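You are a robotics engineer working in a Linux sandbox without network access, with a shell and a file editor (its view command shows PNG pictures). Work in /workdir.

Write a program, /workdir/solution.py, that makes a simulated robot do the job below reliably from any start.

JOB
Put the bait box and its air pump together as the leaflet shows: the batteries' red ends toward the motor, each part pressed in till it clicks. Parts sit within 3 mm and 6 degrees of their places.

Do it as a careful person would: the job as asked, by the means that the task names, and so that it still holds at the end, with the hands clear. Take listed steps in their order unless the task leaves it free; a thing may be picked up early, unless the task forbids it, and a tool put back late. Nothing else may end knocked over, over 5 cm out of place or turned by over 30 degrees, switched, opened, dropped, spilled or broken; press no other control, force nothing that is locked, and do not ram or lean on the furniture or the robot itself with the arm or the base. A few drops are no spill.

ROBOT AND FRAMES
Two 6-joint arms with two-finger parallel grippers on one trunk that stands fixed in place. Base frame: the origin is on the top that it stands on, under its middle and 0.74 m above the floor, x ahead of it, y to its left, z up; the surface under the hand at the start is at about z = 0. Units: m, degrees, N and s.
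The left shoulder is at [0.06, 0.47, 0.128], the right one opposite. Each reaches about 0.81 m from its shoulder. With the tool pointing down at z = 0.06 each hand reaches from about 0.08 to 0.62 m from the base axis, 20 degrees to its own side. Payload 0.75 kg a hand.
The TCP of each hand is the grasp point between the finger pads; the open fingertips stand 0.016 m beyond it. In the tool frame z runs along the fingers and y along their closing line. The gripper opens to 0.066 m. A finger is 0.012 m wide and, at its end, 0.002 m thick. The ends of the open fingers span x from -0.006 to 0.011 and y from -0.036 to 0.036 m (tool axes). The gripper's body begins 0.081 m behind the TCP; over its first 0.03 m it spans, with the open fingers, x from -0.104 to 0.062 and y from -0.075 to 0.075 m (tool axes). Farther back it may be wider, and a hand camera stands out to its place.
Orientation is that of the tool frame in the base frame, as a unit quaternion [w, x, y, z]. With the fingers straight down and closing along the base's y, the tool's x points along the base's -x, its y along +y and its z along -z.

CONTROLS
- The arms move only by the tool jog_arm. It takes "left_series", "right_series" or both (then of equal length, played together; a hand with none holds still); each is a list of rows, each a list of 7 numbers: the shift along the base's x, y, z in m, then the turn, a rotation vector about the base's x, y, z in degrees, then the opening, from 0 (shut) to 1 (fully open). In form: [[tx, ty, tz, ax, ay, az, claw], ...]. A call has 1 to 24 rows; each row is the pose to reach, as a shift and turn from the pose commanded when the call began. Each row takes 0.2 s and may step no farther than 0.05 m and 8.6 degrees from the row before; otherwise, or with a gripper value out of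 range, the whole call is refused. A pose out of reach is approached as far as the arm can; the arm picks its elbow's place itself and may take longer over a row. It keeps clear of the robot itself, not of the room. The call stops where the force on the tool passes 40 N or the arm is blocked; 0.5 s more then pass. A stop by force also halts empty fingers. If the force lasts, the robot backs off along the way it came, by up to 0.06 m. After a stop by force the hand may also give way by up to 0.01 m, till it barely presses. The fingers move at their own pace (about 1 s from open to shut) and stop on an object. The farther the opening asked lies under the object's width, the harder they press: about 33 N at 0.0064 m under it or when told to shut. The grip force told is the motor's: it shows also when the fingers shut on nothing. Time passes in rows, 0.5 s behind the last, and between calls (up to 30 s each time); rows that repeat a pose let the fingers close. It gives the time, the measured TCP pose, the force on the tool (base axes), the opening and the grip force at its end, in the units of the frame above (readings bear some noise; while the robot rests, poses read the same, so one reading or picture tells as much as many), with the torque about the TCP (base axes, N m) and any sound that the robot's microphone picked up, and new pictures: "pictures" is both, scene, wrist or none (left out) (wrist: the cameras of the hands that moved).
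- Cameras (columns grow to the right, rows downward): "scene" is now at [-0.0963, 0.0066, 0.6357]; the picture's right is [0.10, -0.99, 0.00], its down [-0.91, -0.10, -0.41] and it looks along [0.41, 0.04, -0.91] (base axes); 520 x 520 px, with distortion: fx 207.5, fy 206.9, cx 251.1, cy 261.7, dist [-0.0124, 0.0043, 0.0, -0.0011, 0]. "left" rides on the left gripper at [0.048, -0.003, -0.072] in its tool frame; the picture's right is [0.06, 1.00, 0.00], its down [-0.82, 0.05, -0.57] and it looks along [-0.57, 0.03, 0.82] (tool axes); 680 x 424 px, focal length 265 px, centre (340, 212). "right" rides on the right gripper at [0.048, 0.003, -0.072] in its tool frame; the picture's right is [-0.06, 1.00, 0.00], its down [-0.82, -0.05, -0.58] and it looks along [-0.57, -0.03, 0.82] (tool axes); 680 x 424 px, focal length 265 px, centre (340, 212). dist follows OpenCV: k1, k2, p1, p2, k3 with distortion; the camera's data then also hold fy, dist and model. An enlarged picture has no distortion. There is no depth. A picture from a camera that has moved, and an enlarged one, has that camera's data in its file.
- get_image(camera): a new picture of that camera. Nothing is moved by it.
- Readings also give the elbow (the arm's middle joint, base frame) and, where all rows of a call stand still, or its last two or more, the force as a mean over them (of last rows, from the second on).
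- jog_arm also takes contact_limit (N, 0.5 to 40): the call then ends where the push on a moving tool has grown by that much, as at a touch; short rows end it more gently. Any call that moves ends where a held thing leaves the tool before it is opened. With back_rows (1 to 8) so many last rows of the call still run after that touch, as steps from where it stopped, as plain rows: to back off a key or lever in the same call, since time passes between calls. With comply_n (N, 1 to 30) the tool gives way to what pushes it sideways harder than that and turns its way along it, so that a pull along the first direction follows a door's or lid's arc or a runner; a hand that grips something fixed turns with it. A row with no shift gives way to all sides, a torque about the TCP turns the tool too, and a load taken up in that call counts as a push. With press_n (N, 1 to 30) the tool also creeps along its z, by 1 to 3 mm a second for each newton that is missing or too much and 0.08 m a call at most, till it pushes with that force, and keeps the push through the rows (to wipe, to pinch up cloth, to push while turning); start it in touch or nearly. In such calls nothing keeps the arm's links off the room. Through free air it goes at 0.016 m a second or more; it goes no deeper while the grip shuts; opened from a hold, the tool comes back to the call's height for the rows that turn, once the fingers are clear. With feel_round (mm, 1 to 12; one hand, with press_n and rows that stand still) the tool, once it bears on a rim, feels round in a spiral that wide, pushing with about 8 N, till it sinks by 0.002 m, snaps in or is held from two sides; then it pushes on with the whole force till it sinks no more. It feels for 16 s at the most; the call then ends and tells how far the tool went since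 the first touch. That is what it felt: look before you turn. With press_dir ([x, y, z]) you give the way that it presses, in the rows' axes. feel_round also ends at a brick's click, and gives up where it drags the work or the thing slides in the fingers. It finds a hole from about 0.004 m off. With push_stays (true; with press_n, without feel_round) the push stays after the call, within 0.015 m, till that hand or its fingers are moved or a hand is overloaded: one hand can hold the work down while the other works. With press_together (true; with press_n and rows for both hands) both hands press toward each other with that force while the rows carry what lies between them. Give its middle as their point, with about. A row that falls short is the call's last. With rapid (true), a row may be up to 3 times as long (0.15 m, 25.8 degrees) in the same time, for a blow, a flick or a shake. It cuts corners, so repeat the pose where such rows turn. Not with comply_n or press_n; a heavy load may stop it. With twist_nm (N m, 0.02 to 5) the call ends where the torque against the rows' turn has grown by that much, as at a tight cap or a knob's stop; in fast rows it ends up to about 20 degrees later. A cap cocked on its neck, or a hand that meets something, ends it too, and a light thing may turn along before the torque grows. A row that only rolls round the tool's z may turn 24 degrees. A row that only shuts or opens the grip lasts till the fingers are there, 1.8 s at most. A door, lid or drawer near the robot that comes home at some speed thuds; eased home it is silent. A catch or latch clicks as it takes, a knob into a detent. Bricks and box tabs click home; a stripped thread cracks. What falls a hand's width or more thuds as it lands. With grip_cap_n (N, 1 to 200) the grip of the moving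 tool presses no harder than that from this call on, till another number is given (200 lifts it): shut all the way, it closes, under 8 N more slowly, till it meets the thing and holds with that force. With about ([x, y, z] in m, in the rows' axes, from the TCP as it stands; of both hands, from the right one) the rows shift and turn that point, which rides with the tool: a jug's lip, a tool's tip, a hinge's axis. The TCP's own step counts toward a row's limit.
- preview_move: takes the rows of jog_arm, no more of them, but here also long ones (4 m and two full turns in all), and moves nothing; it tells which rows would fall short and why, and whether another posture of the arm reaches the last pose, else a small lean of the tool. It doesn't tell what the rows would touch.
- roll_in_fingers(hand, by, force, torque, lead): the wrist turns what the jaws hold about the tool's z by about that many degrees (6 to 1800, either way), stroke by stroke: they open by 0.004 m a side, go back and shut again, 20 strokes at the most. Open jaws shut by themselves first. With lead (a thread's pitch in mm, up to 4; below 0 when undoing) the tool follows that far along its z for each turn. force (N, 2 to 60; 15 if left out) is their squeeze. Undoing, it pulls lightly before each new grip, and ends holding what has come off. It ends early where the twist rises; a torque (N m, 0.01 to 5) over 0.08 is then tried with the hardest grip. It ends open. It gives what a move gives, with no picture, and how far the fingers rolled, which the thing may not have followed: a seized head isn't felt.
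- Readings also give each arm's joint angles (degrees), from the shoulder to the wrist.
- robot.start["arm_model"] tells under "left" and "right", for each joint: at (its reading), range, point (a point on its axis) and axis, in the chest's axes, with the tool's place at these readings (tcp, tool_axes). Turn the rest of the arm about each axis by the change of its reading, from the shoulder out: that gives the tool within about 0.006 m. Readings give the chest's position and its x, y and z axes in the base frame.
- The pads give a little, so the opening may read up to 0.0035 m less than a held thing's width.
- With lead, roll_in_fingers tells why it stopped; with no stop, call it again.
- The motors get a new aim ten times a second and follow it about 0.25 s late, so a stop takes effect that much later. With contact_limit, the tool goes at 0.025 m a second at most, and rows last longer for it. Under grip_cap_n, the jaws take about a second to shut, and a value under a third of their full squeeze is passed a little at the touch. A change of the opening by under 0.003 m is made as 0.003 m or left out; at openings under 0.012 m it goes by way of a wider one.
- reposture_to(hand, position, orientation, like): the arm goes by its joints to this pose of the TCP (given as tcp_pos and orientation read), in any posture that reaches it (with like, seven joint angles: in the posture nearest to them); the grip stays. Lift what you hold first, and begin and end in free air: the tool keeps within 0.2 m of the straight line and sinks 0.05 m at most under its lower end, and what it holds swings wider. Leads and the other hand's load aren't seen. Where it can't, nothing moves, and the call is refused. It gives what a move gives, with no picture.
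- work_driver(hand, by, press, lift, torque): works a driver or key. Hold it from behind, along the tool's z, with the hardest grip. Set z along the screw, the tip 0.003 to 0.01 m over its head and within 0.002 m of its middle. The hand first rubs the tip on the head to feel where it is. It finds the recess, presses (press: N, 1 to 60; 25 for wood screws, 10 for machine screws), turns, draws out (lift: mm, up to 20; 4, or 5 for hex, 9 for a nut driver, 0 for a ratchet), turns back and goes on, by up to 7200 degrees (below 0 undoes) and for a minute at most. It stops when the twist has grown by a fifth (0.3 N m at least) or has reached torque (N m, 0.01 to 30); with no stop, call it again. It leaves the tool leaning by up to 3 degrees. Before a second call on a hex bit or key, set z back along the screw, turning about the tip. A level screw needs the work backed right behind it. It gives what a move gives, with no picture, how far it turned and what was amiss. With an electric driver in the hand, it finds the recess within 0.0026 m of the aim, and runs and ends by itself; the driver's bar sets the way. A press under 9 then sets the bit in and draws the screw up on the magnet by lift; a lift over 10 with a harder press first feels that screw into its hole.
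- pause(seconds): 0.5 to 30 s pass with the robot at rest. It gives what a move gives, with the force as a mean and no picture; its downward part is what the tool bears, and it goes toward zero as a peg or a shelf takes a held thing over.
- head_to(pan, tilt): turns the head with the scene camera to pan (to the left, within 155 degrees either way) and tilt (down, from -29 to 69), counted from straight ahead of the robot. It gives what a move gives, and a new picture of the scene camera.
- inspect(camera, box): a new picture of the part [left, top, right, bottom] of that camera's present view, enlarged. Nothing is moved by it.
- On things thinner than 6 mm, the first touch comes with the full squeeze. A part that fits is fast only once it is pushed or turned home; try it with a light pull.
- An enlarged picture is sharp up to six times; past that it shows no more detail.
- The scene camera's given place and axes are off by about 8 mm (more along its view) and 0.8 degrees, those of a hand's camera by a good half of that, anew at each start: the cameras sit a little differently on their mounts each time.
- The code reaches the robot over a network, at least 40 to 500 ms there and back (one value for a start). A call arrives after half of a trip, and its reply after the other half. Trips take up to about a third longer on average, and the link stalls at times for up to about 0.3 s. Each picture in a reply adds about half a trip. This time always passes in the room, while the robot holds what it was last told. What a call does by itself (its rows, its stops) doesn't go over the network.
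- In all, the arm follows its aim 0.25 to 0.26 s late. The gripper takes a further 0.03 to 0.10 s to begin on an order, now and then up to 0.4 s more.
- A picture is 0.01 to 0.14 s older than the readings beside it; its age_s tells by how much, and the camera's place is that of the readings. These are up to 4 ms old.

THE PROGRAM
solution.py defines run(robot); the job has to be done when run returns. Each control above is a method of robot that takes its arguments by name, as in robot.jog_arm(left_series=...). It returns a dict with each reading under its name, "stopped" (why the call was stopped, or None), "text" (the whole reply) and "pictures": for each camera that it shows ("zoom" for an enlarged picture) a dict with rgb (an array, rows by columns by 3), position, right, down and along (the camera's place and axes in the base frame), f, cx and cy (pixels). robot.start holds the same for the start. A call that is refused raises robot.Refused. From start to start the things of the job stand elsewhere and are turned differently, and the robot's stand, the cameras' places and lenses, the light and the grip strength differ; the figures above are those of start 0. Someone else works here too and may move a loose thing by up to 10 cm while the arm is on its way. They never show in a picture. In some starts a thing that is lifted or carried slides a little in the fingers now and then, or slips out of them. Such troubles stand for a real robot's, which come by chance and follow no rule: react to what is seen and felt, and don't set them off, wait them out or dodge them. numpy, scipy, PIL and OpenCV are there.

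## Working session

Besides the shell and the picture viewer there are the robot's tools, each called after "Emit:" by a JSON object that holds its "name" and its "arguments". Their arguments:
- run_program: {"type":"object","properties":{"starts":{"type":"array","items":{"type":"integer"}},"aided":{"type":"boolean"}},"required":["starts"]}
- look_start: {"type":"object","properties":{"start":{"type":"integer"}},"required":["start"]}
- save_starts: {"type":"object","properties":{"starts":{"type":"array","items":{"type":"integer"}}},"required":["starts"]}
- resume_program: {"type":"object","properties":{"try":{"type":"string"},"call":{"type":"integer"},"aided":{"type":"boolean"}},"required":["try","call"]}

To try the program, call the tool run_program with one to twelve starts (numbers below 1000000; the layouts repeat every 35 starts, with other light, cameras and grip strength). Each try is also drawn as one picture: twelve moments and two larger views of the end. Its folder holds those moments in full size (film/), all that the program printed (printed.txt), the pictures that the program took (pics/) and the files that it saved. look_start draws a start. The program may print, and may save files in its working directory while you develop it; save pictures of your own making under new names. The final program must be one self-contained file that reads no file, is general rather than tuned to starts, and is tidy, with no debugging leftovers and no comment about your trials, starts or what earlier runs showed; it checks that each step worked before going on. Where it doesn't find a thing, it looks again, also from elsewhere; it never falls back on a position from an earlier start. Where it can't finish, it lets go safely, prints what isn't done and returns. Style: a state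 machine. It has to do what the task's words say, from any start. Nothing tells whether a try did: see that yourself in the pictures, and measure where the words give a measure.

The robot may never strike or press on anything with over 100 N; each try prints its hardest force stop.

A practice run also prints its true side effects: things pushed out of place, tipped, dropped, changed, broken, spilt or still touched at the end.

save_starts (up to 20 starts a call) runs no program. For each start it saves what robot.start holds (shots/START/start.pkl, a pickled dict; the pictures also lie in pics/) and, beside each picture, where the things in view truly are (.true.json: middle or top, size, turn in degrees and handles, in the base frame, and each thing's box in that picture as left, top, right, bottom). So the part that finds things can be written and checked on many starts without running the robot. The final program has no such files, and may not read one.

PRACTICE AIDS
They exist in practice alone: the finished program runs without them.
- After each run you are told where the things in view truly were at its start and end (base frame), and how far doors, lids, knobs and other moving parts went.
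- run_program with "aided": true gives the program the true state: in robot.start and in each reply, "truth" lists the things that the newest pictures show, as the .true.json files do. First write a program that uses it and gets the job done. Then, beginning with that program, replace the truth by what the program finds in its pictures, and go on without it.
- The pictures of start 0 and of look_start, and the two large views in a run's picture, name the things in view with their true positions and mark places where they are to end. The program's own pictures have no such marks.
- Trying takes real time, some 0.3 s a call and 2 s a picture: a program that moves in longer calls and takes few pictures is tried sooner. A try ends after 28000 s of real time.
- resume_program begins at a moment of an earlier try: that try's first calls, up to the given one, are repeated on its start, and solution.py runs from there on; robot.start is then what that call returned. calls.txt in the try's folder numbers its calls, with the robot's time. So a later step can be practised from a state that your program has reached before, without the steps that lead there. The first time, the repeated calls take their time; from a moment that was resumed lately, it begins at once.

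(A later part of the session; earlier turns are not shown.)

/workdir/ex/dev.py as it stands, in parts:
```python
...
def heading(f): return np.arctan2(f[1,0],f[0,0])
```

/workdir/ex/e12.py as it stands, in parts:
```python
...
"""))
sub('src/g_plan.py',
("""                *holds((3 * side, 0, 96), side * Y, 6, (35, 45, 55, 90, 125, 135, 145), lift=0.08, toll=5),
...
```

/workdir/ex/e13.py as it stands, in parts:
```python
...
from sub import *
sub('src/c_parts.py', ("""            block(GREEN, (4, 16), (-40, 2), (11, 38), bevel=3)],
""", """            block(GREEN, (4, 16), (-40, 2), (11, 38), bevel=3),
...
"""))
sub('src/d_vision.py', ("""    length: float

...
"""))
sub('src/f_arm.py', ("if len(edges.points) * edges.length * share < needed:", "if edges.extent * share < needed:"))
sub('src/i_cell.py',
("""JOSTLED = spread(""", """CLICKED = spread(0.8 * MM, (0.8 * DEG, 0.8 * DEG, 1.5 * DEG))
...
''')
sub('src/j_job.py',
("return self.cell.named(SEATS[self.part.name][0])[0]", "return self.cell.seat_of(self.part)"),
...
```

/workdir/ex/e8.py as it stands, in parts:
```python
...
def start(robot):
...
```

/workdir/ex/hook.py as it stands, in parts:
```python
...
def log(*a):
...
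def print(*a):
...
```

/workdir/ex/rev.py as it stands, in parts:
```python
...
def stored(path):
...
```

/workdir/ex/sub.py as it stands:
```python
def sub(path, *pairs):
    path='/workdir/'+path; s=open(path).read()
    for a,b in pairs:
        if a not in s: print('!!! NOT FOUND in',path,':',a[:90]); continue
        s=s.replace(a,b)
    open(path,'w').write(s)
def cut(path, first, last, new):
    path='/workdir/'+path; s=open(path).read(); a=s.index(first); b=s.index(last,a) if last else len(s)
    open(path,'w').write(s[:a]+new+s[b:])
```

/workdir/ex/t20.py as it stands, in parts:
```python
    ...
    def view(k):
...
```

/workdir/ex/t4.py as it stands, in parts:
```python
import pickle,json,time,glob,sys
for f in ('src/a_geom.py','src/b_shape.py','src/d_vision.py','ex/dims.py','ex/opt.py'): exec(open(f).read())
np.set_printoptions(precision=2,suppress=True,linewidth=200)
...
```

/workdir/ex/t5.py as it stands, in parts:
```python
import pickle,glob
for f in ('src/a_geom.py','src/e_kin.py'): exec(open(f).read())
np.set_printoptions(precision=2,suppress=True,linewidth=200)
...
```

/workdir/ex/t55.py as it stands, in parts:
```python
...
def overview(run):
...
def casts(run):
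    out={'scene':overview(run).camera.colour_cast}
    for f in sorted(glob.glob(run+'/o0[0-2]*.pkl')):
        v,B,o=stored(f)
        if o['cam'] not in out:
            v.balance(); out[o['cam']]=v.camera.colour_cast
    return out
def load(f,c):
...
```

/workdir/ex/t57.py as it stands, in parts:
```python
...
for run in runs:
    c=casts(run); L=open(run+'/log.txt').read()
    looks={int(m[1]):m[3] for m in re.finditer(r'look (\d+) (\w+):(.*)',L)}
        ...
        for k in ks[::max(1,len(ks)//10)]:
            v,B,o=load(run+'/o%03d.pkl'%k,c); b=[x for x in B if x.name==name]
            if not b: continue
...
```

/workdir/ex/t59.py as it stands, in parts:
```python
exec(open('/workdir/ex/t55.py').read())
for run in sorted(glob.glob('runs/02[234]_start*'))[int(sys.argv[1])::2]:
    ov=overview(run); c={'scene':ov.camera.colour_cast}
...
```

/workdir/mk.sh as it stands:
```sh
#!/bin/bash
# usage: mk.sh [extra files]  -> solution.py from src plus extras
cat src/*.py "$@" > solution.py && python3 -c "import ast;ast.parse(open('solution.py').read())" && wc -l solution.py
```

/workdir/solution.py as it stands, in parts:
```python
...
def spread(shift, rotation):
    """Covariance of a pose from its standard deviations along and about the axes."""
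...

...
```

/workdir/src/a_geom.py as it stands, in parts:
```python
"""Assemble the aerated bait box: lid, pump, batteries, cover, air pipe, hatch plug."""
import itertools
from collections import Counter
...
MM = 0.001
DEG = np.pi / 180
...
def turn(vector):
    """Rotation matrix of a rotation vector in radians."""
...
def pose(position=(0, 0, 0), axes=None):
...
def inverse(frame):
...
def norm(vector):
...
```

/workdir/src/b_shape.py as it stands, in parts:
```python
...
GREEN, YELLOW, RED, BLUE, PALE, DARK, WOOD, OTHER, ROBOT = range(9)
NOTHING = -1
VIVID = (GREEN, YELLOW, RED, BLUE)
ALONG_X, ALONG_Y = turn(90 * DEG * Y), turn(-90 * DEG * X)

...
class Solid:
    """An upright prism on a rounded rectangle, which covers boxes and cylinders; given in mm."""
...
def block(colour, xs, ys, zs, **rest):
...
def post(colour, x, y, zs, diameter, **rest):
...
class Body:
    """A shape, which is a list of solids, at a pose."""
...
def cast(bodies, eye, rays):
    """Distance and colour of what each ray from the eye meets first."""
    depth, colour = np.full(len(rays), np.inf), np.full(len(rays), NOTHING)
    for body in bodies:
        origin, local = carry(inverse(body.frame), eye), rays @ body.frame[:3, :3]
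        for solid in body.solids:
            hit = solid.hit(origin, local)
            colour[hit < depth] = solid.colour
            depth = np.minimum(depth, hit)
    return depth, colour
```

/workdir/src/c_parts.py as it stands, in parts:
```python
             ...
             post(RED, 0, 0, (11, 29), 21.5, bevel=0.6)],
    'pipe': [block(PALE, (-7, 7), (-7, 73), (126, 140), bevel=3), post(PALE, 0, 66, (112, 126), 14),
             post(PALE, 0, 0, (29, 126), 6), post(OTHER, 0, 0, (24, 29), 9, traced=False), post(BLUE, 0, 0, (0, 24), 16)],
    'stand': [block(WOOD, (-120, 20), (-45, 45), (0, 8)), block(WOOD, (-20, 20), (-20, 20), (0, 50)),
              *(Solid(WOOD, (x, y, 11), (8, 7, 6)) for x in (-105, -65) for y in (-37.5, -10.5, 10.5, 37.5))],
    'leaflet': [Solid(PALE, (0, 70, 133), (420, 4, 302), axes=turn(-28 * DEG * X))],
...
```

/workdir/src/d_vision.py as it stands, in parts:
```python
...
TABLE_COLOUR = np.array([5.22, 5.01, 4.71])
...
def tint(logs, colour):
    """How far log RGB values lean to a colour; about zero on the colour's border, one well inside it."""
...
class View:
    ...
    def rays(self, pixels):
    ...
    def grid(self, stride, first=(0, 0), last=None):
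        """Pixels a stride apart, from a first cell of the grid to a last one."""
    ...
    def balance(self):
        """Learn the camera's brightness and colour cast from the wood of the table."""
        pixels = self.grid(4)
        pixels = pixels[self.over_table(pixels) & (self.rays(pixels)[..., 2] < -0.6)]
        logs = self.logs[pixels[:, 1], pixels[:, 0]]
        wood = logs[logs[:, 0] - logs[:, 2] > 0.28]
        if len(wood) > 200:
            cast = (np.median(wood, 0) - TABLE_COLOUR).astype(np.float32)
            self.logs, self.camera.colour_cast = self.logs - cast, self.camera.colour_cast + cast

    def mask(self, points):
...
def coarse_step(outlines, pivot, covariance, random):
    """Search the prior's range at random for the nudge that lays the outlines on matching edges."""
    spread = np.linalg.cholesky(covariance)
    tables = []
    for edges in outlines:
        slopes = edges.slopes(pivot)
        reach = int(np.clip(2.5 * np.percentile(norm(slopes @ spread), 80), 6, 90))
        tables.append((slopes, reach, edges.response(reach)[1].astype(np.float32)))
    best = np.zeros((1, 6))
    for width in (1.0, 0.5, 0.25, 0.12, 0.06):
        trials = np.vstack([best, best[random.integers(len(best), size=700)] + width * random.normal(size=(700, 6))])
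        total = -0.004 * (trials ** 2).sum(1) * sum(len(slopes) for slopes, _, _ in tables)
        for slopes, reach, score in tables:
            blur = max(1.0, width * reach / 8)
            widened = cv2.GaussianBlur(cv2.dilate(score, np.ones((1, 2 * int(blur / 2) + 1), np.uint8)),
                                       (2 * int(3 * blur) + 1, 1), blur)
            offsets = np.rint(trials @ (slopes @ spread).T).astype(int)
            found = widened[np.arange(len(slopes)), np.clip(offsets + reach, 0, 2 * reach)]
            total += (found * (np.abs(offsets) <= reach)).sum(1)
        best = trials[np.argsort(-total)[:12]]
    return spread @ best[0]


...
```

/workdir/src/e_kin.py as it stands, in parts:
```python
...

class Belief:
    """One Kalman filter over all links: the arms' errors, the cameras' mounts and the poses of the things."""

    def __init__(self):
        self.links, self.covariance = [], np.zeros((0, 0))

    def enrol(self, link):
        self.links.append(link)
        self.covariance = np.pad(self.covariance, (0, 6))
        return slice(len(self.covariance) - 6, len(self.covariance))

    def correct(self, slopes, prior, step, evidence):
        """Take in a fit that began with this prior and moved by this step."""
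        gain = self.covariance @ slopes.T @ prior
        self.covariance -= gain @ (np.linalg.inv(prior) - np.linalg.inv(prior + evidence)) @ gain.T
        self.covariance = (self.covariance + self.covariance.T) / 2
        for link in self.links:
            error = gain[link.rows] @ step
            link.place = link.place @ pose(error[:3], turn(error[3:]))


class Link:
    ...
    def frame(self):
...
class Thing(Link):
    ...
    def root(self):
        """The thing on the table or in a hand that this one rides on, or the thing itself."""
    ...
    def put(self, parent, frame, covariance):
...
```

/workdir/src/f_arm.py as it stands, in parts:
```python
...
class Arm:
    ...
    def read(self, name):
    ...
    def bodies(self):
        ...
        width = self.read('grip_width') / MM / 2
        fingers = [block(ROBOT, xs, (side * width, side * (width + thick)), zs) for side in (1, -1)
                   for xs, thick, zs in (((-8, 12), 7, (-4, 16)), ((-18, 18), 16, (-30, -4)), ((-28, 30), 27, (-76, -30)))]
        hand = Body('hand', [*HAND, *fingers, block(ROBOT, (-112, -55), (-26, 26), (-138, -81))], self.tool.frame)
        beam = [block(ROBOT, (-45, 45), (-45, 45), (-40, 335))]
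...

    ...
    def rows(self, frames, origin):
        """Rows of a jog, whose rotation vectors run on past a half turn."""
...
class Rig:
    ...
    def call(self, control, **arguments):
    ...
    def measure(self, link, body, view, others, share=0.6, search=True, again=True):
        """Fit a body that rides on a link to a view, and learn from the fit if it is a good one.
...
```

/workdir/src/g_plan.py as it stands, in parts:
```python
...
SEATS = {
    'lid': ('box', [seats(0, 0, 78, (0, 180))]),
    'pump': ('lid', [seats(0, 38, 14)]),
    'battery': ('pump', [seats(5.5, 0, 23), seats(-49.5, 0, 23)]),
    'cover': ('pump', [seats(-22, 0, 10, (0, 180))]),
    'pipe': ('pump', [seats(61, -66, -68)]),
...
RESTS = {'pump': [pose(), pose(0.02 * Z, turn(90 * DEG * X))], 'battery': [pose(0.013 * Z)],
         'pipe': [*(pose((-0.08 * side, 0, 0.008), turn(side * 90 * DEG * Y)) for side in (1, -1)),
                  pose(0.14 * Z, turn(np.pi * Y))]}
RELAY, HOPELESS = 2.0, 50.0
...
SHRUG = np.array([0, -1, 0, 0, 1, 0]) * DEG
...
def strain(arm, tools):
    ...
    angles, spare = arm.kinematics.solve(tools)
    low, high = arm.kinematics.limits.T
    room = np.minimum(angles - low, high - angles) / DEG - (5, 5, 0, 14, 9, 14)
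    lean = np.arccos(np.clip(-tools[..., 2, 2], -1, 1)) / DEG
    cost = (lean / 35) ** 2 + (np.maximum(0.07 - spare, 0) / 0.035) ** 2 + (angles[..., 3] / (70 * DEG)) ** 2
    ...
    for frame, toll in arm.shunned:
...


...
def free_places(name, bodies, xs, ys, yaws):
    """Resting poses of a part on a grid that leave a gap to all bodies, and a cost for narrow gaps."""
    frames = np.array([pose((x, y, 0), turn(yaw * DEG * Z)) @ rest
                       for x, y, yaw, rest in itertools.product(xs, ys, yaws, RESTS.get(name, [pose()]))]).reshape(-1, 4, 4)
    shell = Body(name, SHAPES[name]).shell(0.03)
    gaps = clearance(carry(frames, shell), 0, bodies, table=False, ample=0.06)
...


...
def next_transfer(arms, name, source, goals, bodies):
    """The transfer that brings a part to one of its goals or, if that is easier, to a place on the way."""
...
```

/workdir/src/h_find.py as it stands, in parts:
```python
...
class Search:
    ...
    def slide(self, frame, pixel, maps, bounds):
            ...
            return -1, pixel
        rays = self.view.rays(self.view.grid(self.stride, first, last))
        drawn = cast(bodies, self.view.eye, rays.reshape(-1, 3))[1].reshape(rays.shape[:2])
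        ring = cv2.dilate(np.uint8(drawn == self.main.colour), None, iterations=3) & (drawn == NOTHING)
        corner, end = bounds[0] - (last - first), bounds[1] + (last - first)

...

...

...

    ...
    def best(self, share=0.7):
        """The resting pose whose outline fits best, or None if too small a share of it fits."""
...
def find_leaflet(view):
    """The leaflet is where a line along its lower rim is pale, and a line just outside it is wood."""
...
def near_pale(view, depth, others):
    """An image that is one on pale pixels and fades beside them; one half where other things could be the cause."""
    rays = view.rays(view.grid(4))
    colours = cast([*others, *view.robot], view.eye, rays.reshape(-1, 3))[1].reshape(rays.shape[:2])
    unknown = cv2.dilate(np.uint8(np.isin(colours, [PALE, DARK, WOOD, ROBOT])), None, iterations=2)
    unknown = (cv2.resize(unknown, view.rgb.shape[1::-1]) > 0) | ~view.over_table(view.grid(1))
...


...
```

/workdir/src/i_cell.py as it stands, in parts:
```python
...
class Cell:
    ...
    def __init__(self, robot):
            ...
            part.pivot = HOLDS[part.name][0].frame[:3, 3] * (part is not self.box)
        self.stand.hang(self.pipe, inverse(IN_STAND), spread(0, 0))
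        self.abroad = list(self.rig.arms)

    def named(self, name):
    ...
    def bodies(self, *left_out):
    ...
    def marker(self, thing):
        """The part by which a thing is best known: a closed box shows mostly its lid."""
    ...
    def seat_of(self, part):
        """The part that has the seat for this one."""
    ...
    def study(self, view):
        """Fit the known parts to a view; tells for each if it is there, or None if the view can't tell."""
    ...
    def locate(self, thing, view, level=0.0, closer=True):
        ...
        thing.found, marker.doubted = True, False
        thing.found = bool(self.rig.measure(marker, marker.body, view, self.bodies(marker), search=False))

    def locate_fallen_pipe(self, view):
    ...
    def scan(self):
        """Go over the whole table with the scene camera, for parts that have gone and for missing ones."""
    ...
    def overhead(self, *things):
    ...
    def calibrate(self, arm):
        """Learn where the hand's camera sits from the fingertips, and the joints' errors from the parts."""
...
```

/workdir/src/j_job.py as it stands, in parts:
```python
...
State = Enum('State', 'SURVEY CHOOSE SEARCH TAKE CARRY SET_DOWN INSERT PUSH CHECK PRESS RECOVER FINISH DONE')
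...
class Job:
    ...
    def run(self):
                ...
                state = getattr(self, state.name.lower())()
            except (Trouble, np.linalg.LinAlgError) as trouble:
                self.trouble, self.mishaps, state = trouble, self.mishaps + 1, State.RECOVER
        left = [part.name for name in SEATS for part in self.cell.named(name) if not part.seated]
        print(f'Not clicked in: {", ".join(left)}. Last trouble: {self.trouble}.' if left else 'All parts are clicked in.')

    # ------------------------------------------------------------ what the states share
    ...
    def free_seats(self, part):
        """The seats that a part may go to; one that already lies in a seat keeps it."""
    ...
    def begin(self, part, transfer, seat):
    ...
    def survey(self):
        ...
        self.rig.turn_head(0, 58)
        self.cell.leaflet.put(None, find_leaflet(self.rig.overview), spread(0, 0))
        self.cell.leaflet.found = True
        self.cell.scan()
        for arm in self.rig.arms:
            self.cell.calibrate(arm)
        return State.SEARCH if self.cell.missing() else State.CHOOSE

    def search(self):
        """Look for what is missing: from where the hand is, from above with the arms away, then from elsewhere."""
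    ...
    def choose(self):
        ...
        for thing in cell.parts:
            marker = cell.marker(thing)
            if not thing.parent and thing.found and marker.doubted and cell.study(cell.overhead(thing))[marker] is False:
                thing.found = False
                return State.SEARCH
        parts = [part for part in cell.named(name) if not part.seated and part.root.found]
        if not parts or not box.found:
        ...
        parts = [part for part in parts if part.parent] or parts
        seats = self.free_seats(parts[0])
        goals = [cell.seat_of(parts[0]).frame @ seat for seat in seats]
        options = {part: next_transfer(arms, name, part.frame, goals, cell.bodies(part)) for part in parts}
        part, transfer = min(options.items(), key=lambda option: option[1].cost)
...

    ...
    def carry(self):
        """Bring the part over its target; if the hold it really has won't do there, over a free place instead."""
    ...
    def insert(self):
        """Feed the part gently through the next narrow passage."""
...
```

View /workdir/v/t1.jpg

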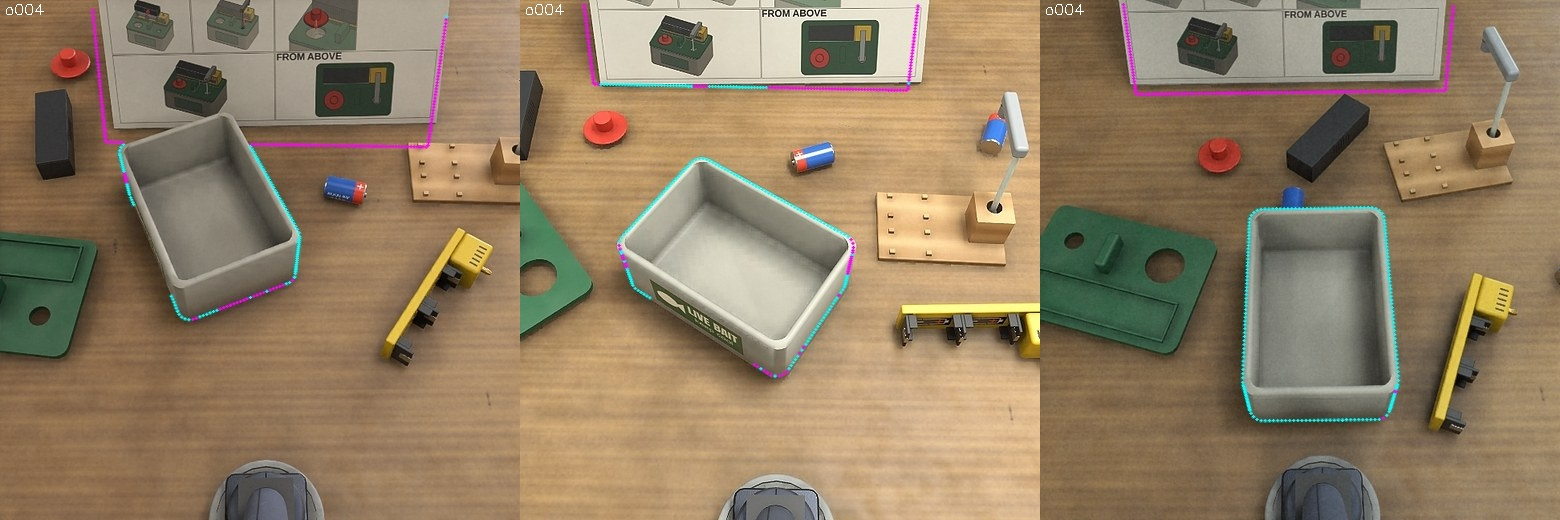

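```bash
cd /workdir && cat > ex/t60.py <<'E'
exec(open('/workdir/ex/t55.py').read())
import re
for run in sorted(glob.glob('runs/02[234]_start*'))[int(sys.argv[1])::2]:
    ov=overview(run); L=open(run+'/log.txt').read()
    k=int(re.search(r'look (\d+) scene',L[L.index('== TAKE'):])[1]); v,B,o=stored(run+'/o%03d.pkl'%k)
    t=None
    for f in sorted(glob.glob(run+'/o0[0-2]*.pkl')):
        t=t or next((x for x in pickle.load(open(f,'rb'))['truth'] or [] if 'leaflet' in x['name']),None)
    if t is None: continue
    old=[b for b in B if b.name=='leaflet'][0].frame
    ov.frame=v.frame; new=find_leaflet(ov)
    def err(f): return np.r_[(carry(f,[0,.070,.133])-t['centre'])[:2]/MM, heading(f)/DEG-t['yaw']].round(0)
    print(run[5:],err(old),err(new),flush=True)
E
(OMP_NUM_THREADS=1 python3 ex/t60.py 0 > /tmp/a.txt 2>&1 &) ; OMP_NUM_THREADS=1 python3 ex/t60.py 1 > /tmp/b.txt 2>&1; sleep 8; cat /tmp/a.txt /tmp/b.txt | sort | tr -d "'"
```

```text
022_start36 [-26. -10.  -2.] [-16.  -2.  -1.]
022_start38 [ 1. 12.  1.] [-13.   4.   0.]
022_start39 [-25.  -2.  -0.] [-10.   3.  -1.]
022_start40 [-28.   6.   0.] [-20.   9.   1.]
022_start43 [-18.  -5.  -0.] [-20.  -0.   0.]
022_start45 [-33.   2.   0.] [-17.  -3.   0.]
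022_start47 [-33.   8.  -1.] [-16.  -5.  -1.]
022_start48 [-21. -17.  -0.] [-18.  -2.   0.]
023_start70 [-24.  -7.  -1.] [-18.  -5.  -1.]
023_start71 [-26.   2.   1.] [-18.   2.   1.]
023_start72 [-30. -19.  -2.] [-18.   1.  -2.]
023_start73 [-14.   5.  -1.] [-15.  -1.   0.]
023_start74 [-22.  -1.   0.] [-12.   1.   1.]
023_start75 [ 7. -7.  0.] [-19.   7.   1.]
023_start76 [-25.  -0.  -0.] [-14.  -6.  -1.]
023_start77 [-6.  1. -1.] [-12.  -0.  -0.]
023_start78 [-11.   0.   0.] [-19.   2.   0.]
023_start79 [-26.  -8.  -0.] [-15.   5.   0.]
023_start80 [-1. 21.  2.] [-14.   2.   1.]
023_start81 [-33.   2.  -1.] [-14.  -1.  -0.]
024_start82 [-22.   2.   0.] [-14.  -7.  -1.]
024_start83 [-33. -15.  -0.] [-20.  -3.   0.]
024_start84 [-32.  -6.  -1.] [-20.  -5.   0.]
024_start85 [-14.   3.  -1.] [-21.  -4.  -1.]
024_start86 [-26.  -1.  -1.] [-23. -11.  -1.]
024_start87 [-7. 19. -1.] [-19.  -3.  -1.]
024_start88 [-12.   1.  -1.] [-16.  -3.   1.]
024_start89 [-31.  -4.  -1.] [-14.  -6.  -1.]
024_start90 [-23.  -0.   1.] [-25.  -0.   1.]
024_start91 [-8. -4. -1.] [-13.  -3.  -0.]
024_start92 [-27.   1.  -1.] [-11.   8.   1.]
024_start93 [-25.  -6.  -1.] [-19.  -5.  -0.]
```

```bash
cd /workdir && python3 - <<'E'
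import sys; sys.path.insert(0,'ex')
from sub import *
sub('src/i_cell.py',
("""        thing.found = bool(self.rig.measure(marker, marker.body, view, self.bodies(marker), search=False))
""","""        share = 0.8 if thing is self.pipe else 0.6
        thing.found = bool(self.rig.measure(marker, marker.body, view, self.bodies(marker), share, search=False))

    def locate_leaflet(self):
        self.rig.overview.frame = self.rig.scene.frame
        self.leaflet.put(None, find_leaflet(self.rig.overview), EXACT)
        self.leaflet.found = True
"""),("spread(0, 0)","EXACT"))
sub('src/j_job.py',
("""        self.cell.leaflet.put(None, find_leaflet(self.rig.overview), spread(0, 0))
        self.cell.leaflet.found = True
        self.cell.scan()
        for arm in self.rig.arms:
            self.cell.calibrate(arm)
""","""        self.cell.locate_leaflet()
        self.cell.scan()
        for arm in self.rig.arms:
            self.cell.calibrate(arm)
        self.cell.locate_leaflet()
"""),("spread(0, 0)","EXACT"))
sub('src/f_arm.py',("spread(0, 0)","EXACT"))
sub('src/e_kin.py',("spread(0, 0)","EXACT"),("""class Belief:""","""EXACT = spread(0, 0)


class Belief:"""))
E
cat > ex/lint.py <<'E'
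import ast,collections,sys
src=open('/workdir/solution.py').read(); T=ast.parse(src)
loads=collections.Counter()
for n in ast.walk(T):
    if isinstance(n,ast.Name) and isinstance(n.ctx,ast.Load): loads[n.id]+=1
    if isinstance(n,ast.Attribute) and isinstance(n.ctx,ast.Load): loads[n.attr]+=1
for n in ast.walk(T):
    if isinstance(n,(ast.FunctionDef,ast.ClassDef)) and not loads[n.name] and not n.name.startswith('__'): print('unused def',n.name)
    if isinstance(n,ast.alias) and not loads[(n.asname or n.name)]: print('unused import',n.name)
    if isinstance(n,ast.Attribute) and isinstance(n.ctx,ast.Store) and not loads[n.attr]: print('unused attr',n.attr)
    if isinstance(n,ast.FunctionDef):
        used={x.id for x in ast.walk(n) if isinstance(x,ast.Name) and isinstance(x.ctx,ast.Load)}
        for x in ast.walk(n):
            if isinstance(x,ast.Name) and isinstance(x.ctx,ast.Store) and x.id not in used and x.id!='_': print('unused local',n.name,x.id)
        for a in n.args.args+n.args.kwonlyargs:
            if a.arg not in used and a.arg!='self': print('unused arg',n.name,a.arg)
top={x.id for n in T.body if isinstance(n,ast.Assign) for x in ast.walk(n) if isinstance(x,ast.Name) and isinstance(x.ctx,ast.Store) and x.id.isupper()}
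print('unused constants',[t for t in top if not loads[t]])
tops={n.name for n in T.body if isinstance(n,(ast.FunctionDef,ast.ClassDef))}
for n in ast.walk(T):
    if isinstance(n,ast.FunctionDef):
        for x in ast.walk(n):
            name=x.id if isinstance(x,ast.Name) and isinstance(x.ctx,ast.Store) else x.arg if isinstance(x,ast.arg) else None
            if name in tops: print('shadows',n.name,name)
for i,l in enumerate(src.split('\n'),1):
    if len(l)>120: print(i,len(l),l.strip()[:150])
import re
for m in re.finditer(r'\n{4,}',src): print('blank run at',src[:m.start()].count('\n')+1)
for m in re.finditer(r'[^\n]\n\n# -----',src): print('single blank before section',src[:m.start()].count('\n')+1)
E
./mk.sh && python3 ex/lint.py
```

```text
2084 solution.py
unused arg outline hollow
unused arg hit eye
unused def survey
unused def choose
unused def set_down
unused def insert
unused def check
unused def press
unused def recover
unused constants ['ALONG_Y']
shadows coarse_step spread
shadows balance cast
shadows choose seats
276 122 post(PALE, 0, 0, (29, 126), 6), post(OTHER, 0, 0, (24, 29), 9, traced=False), post(BLUE, 0, 0, (0, 24), 16)],
284 130 FIXTURES = [Body('pole', [post(ROBOT, 0, 0, (0, 50), 100), Solid(ROBOT, (-85, 0, 210), (64, 64, 440), axes=turn(-22 * DEG * Y))]),
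285 122 *(Body('mount', [post(ROBOT, 45, y, (0, 12), 240), post(ROBOT, 60, y, (12, 170), 200)]) for y in (470, -470))]
298 121 self.corners, *self.hulls = [(points + opening / 2 * Y) * (1, side, 1) for points in (self.CORNERS, *self.HULLS)]
691 123 self.places = [pose(self.shoulder), pose(), pose(self.upper * Z), pose(self.fore * Z), pose(), pose(self.hand * Z)]
699 131 return np.array([np.cross(link[:3, :3] @ axis, links[-1][:3, 3] - link[:3, 3])[2] for link, axis in zip(links, self.AXES)])
794 123 for xs, thick, zs in (((-8, 12), 7, (-4, 16)), ((-18, 18), 16, (-30, -4)), ((-28, 30), 27, (-76, -30)))]
824 127 reply = self.rig.call('jog_arm', **{f'{self.side}_series': self.rows(frames[first:first + 20], frames[first - 1])})
1070 124 near = (norm(tools[..., :3, 3] - frame[:3, 3]) < 0.03) & ((tools[..., :3, :3] * frame[:3, :3]).sum((-1, -2)) > 2.95)
1111 124 for x, y, yaw, rest in itertools.product(xs, ys, yaws, RESTS.get(name, [pose()]))]).reshape(-1, 4, 4)
1172 121 total += min(next_transfer(arms, part.name, part.frame, goals, [*others, *built, *parts[k + 1:]]).cost, HOPELESS)
1218 124 corners = np.clip([above, above + shrug * SHRUG], np.minimum(low + 0.1, angles), np.maximum(high - 0.1, angles))
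1275 125 depth, colour = (a.reshape(rays.shape[:2]) for a in cast([*self.others, *view.robot], view.eye, rays.reshape(-1, 3)))
1285 125 return {colour: np.float32(np.sign(tint(self.logs, colour) - least) * self.free) for colour, least in levels.items()}
1606 123 verdicts = {thing: max((study[thing] for study in studies), key=(None, False, True).index) for thing in self.parts}
1711 123 print(f'Not clicked in: {", ".join(left)}. Last trouble: {self.trouble}.' if left else 'All parts are clicked in.')
1822 126 return [seat for slot in SEATS[part.name][1] for seat in slot if all(norm(seat[:3, 3] - spot) > MM for spot in taken)]
1862 128 return State.CHECK if self.part and self.part.parent and self.part.root.found and not self.part.seated else State.CHOOSE
1872 121 if not thing.parent and thing.found and marker.doubted and cell.study(cell.overhead(thing))[marker] is False:
1892 122 return self.begin(part, transfer, next((seat for seat, goal in zip(seats, goals) if goal is transfer.goal), None))
blank run at 567
single blank before section 83
```

```bash
cd /workdir && python3 - <<'E'
import sys; sys.path.insert(0,'ex')
from sub import *
sub('src/a_geom.py',
('''"""Assemble the aerated bait box: lid, pump, batteries, cover, air pipe, hatch plug."""
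''','''"""Assemble the aerated bait box in the leaflet's order: lid, pump, batteries, cover, air pipe, hatch plug.

The parts are found by fitting their outlines to the pictures. One filter keeps their poses together with the errors of
the arms and the cameras, so that every picture corrects all of them. The class Job at the end is the state machine.
"""
'''))
s=open('src/a_geom.py').read().rstrip('\n')+'\n\n'; open('src/a_geom.py','w').write(s)
sub('src/b_shape.py',("ALONG_X, ALONG_Y = turn(90 * DEG * Y), turn(-90 * DEG * X)","ALONG_X = turn(90 * DEG * Y)"))
sub('src/c_parts.py',
("""    'pipe': [block(PALE, (-7, 7), (-7, 73), (126, 140), bevel=3), post(PALE, 0, 66, (112, 126), 14),
             post(PALE, 0, 0, (29, 126), 6), post(OTHER, 0, 0, (24, 29), 9, traced=False), post(BLUE, 0, 0, (0, 24), 16)],
""","""    'pipe': [block(PALE, (-7, 7), (-7, 73), (126, 140), bevel=3), post(PALE, 0, 66, (112, 126), 14),
             post(PALE, 0, 0, (29, 126), 6), post(OTHER, 0, 0, (24, 29), 9, traced=False),
             post(BLUE, 0, 0, (0, 24), 16)],
"""),
("""FIXTURES = [Body('pole', [post(ROBOT, 0, 0, (0, 50), 100), Solid(ROBOT, (-85, 0, 210), (64, 64, 440), axes=turn(-22 * DEG * Y))]),
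            *(Body('mount', [post(ROBOT, 45, y, (0, 12), 240), post(ROBOT, 60, y, (12, 170), 200)]) for y in (470, -470))]
""","""POLE = [post(ROBOT, 0, 0, (0, 50), 100), Solid(ROBOT, (-85, 0, 210), (64, 64, 440), axes=turn(-22 * DEG * Y))]
MOUNT = [post(ROBOT, 45, 0, (0, 12), 240), post(ROBOT, 60, 0, (12, 170), 200)]
FIXTURES = [Body('pole', POLE), Body('mount', MOUNT, pose(0.47 * Y)), Body('mount', MOUNT, pose(-0.47 * Y))]
"""),
("""        self.corners, *self.hulls = [(points + opening / 2 * Y) * (1, side, 1) for points in (self.CORNERS, *self.HULLS)]
""","""        self.corners, *self.hulls = [(points + opening / 2 * Y) * (1, side, 1)
                                     for points in (self.CORNERS, *self.HULLS)]
"""))
sub('src/d_vision.py',
("""            cast = (np.median(wood, 0) - TABLE_COLOUR).astype(np.float32)
            self.logs, self.camera.colour_cast = self.logs - cast, self.camera.colour_cast + cast
""","""            excess = (np.median(wood, 0) - TABLE_COLOUR).astype(np.float32)
            self.logs, self.camera.colour_cast = self.logs - excess, self.camera.colour_cast + excess
"""),
("    spread = np.linalg.cholesky(covariance)\n","    root = np.linalg.cholesky(covariance)\n"),
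("norm(slopes @ spread)","norm(slopes @ root)"),("(slopes @ spread).T","(slopes @ root).T"),("return spread @ best[0]","return root @ best[0]"))
s=open('src/d_vision.py').read().rstrip('\n')+'\n'; open('src/d_vision.py','w').write(s)
sub('src/e_kin.py',
("""        self.places = [pose(self.shoulder), pose(), pose(self.upper * Z), pose(self.fore * Z), pose(), pose(self.hand * Z)]
""","""        self.places = [pose(self.shoulder), *(pose(length * Z) for length in (0, self.upper, self.fore, 0, self.hand))]
"""),
("""        return np.array([np.cross(link[:3, :3] @ axis, links[-1][:3, 3] - link[:3, 3])[2] for link, axis in zip(links, self.AXES)])
""","""        return np.array([np.cross(link[:3, :3] @ axis, links[-1][:3, 3] - link[:3, 3])[2]
                         for link, axis in zip(links, self.AXES)])
"""))
sub('src/f_arm.py',
("""        fingers = [block(ROBOT, xs, (side * width, side * (width + thick)), zs) for side in (1, -1)
                   for xs, thick, zs in (((-8, 12), 7, (-4, 16)), ((-18, 18), 16, (-30, -4)), ((-28, 30), 27, (-76, -30)))]
""","""        pieces = ((-8, 12), 7, (-4, 16)), ((-18, 18), 16, (-30, -4)), ((-28, 30), 27, (-76, -30))
        fingers = [block(ROBOT, xs, (side * width, side * (width + thickness)), zs)
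                   for side in (1, -1) for xs, thickness, zs in pieces]
"""),
("""            reply = self.rig.call('jog_arm', **{f'{self.side}_series': self.rows(frames[first:first + 20], frames[first - 1])})
""","""            rows = self.rows(frames[first:first + 20], frames[first - 1])
            reply = self.rig.call('jog_arm', **{f'{self.side}_series': rows})
"""))
sub('src/g_plan.py',
("""        near = (norm(tools[..., :3, 3] - frame[:3, 3]) < 0.03) & ((tools[..., :3, :3] * frame[:3, :3]).sum((-1, -2)) > 2.95)
        cost += np.where(near, toll, 0)
""","""        near = norm(tools[..., :3, 3] - frame[:3, 3]) < 0.03
        aligned = (tools[..., :3, :3] * frame[:3, :3]).sum((-1, -2)) > 2.95
        cost += np.where(near & aligned, toll, 0)
"""),
("""    frames = np.array([pose((x, y, 0), turn(yaw * DEG * Z)) @ rest
                       for x, y, yaw, rest in itertools.product(xs, ys, yaws, RESTS.get(name, [pose()]))]).reshape(-1, 4, 4)
""","""    grid = itertools.product(xs, ys, yaws, RESTS.get(name, [pose()]))
    frames = np.array([pose((x, y, 0), turn(yaw * DEG * Z)) @ rest for x, y, yaw, rest in grid])
"""),
("""        total += min(next_transfer(arms, part.name, part.frame, goals, [*others, *built, *parts[k + 1:]]).cost, HOPELESS)
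""","""        transfer = next_transfer(arms, part.name, part.frame, goals, [*others, *built, *parts[k + 1:]])
        total += min(transfer.cost, HOPELESS)
"""),
("""    low, high = arm.kinematics.limits.T
    for rise, shrug in""","""    low, high = arm.kinematics.limits.T
    low, high = np.minimum(low + 0.1, angles), np.maximum(high - 0.1, angles)
    for rise, shrug in"""),
("""            corners = np.clip([above, above + shrug * SHRUG], np.minimum(low + 0.1, angles), np.maximum(high - 0.1, angles))
            yield rise + 0.006 * shrug, [angles, *corners]
""","""            yield rise + 0.006 * shrug, [angles, *np.clip([above, above + shrug * SHRUG], low, high)]
"""))
sub('src/h_find.py',
("""        depth, colour = (a.reshape(rays.shape[:2]) for a in cast([*self.others, *view.robot], view.eye, rays.reshape(-1, 3)))
""","""        depth, colour = cast([*self.others, *view.robot], view.eye, rays)
"""),
("""        return {colour: np.float32(np.sign(tint(self.logs, colour) - least) * self.free) for colour, least in levels.items()}
""","""        return {colour: np.float32(np.sign(tint(self.logs, colour) - least) * self.free)
                for colour, least in levels.items()}
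"""),
("""        rays = self.view.rays(self.view.grid(self.stride, first, last))
        drawn = cast(bodies, self.view.eye, rays.reshape(-1, 3))[1].reshape(rays.shape[:2])
""","""        drawn = cast(bodies, self.view.eye, self.view.rays(self.view.grid(self.stride, first, last)))[1]
"""),
("""    rays = view.rays(view.grid(4))
    colours = cast([*others, *view.robot], view.eye, rays.reshape(-1, 3))[1].reshape(rays.shape[:2])
""","""    colours = cast([*others, *view.robot], view.eye, view.rays(view.grid(4)))[1]
"""))
sub('src/b_shape.py',
("""    depth, colour = np.full(len(rays), np.inf), np.full(len(rays), NOTHING)
    for body in bodies:
        origin, local = carry(inverse(body.frame), eye), rays @ body.frame[:3, :3]
        for solid in body.solids:
            hit = solid.hit(origin, local)
""","""    depth, colour = np.full(rays.shape[:-1], np.inf), np.full(rays.shape[:-1], NOTHING)
    for body in bodies:
        origin, local = carry(inverse(body.frame), eye), rays.reshape(-1, 3) @ body.frame[:3, :3]
        for solid in body.solids:
            hit = solid.hit(origin, local).reshape(depth.shape)
"""))
sub('src/i_cell.py',
("""        verdicts = {thing: max((study[thing] for study in studies), key=(None, False, True).index) for thing in self.parts}
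""","""        weight = (None, False, True).index
        verdicts = {thing: max((study[thing] for study in studies), key=weight) for thing in self.parts}
"""))
sub('src/j_job.py',
("""            except (Trouble, np.linalg.LinAlgError) as trouble:
""","""            except (Trouble, ValueError, cv2.error) as trouble:
"""),
("""        left = [part.name for name in SEATS for part in self.cell.named(name) if not part.seated]
        print(f'Not clicked in: {", ".join(left)}. Last trouble: {self.trouble}.' if left else 'All parts are clicked in.')
""","""        left = ', '.join(part.name for name in SEATS for part in self.cell.named(name) if not part.seated)
        print(f'Not clicked in: {left}. Last trouble: {self.trouble}.' if left else 'All parts are clicked in.')
"""),
("""        return [seat for slot in SEATS[part.name][1] for seat in slot if all(norm(seat[:3, 3] - spot) > MM for spot in taken)]
""","""        return [seat for slot in SEATS[part.name][1] for seat in slot
                if all(norm(seat[:3, 3] - spot) > MM for spot in taken)]
"""),
("""        return State.CHECK if self.part and self.part.parent and self.part.root.found and not self.part.seated else State.CHOOSE
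""","""        unjudged = self.part and self.part.parent and self.part.root.found and not self.part.seated
        return State.CHECK if unjudged else State.CHOOSE
"""),
("""            marker = cell.marker(thing)
            if not thing.parent and thing.found and marker.doubted and cell.study(cell.overhead(thing))[marker] is False:
                thing.found = False
""","""            marker = cell.marker(thing)
            in_doubt = thing.found and marker.doubted and not thing.parent
            if in_doubt and cell.study(cell.overhead(thing))[marker] is False:
                thing.found = False
"""),
("""        seats = self.free_seats(parts[0])
        goals = [cell.seat_of(parts[0]).frame @ seat for seat in seats]
""","""        free = self.free_seats(parts[0])
        goals = [cell.seat_of(parts[0]).frame @ seat for seat in free]
"""),
("""        return self.begin(part, transfer, next((seat for seat, goal in zip(seats, goals) if goal is transfer.goal), None))
""","""        seat = next((seat for seat, goal in zip(free, goals) if goal is transfer.goal), None)
        return self.begin(part, transfer, seat)
"""))
E
./mk.sh && python3 ex/lint.py; grep -n "free_places(" solution.py; python3 -c "import solution"
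```

```text
2100 solution.py
unused arg outline hollow
unused arg hit eye
unused def survey
unused def choose
unused def set_down
unused def insert
unused def check
unused def press
unused def recover
unused constants []
1119:def free_places(name, bodies, xs, ys, yaws):
1143:    places, tolls = free_places(name, bodies, *RELAY_GRID)
1192:    places, tolls = free_places('box', bodies, *SITE_GRID)
1821:        places, tolls = free_places(part.name, bodies, *RELAY_GRID)
```

```bash
cd /workdir && cp -r src src_bak_025 && ./mk.sh ex/hook.py
```

```text
2228 solution.py
```

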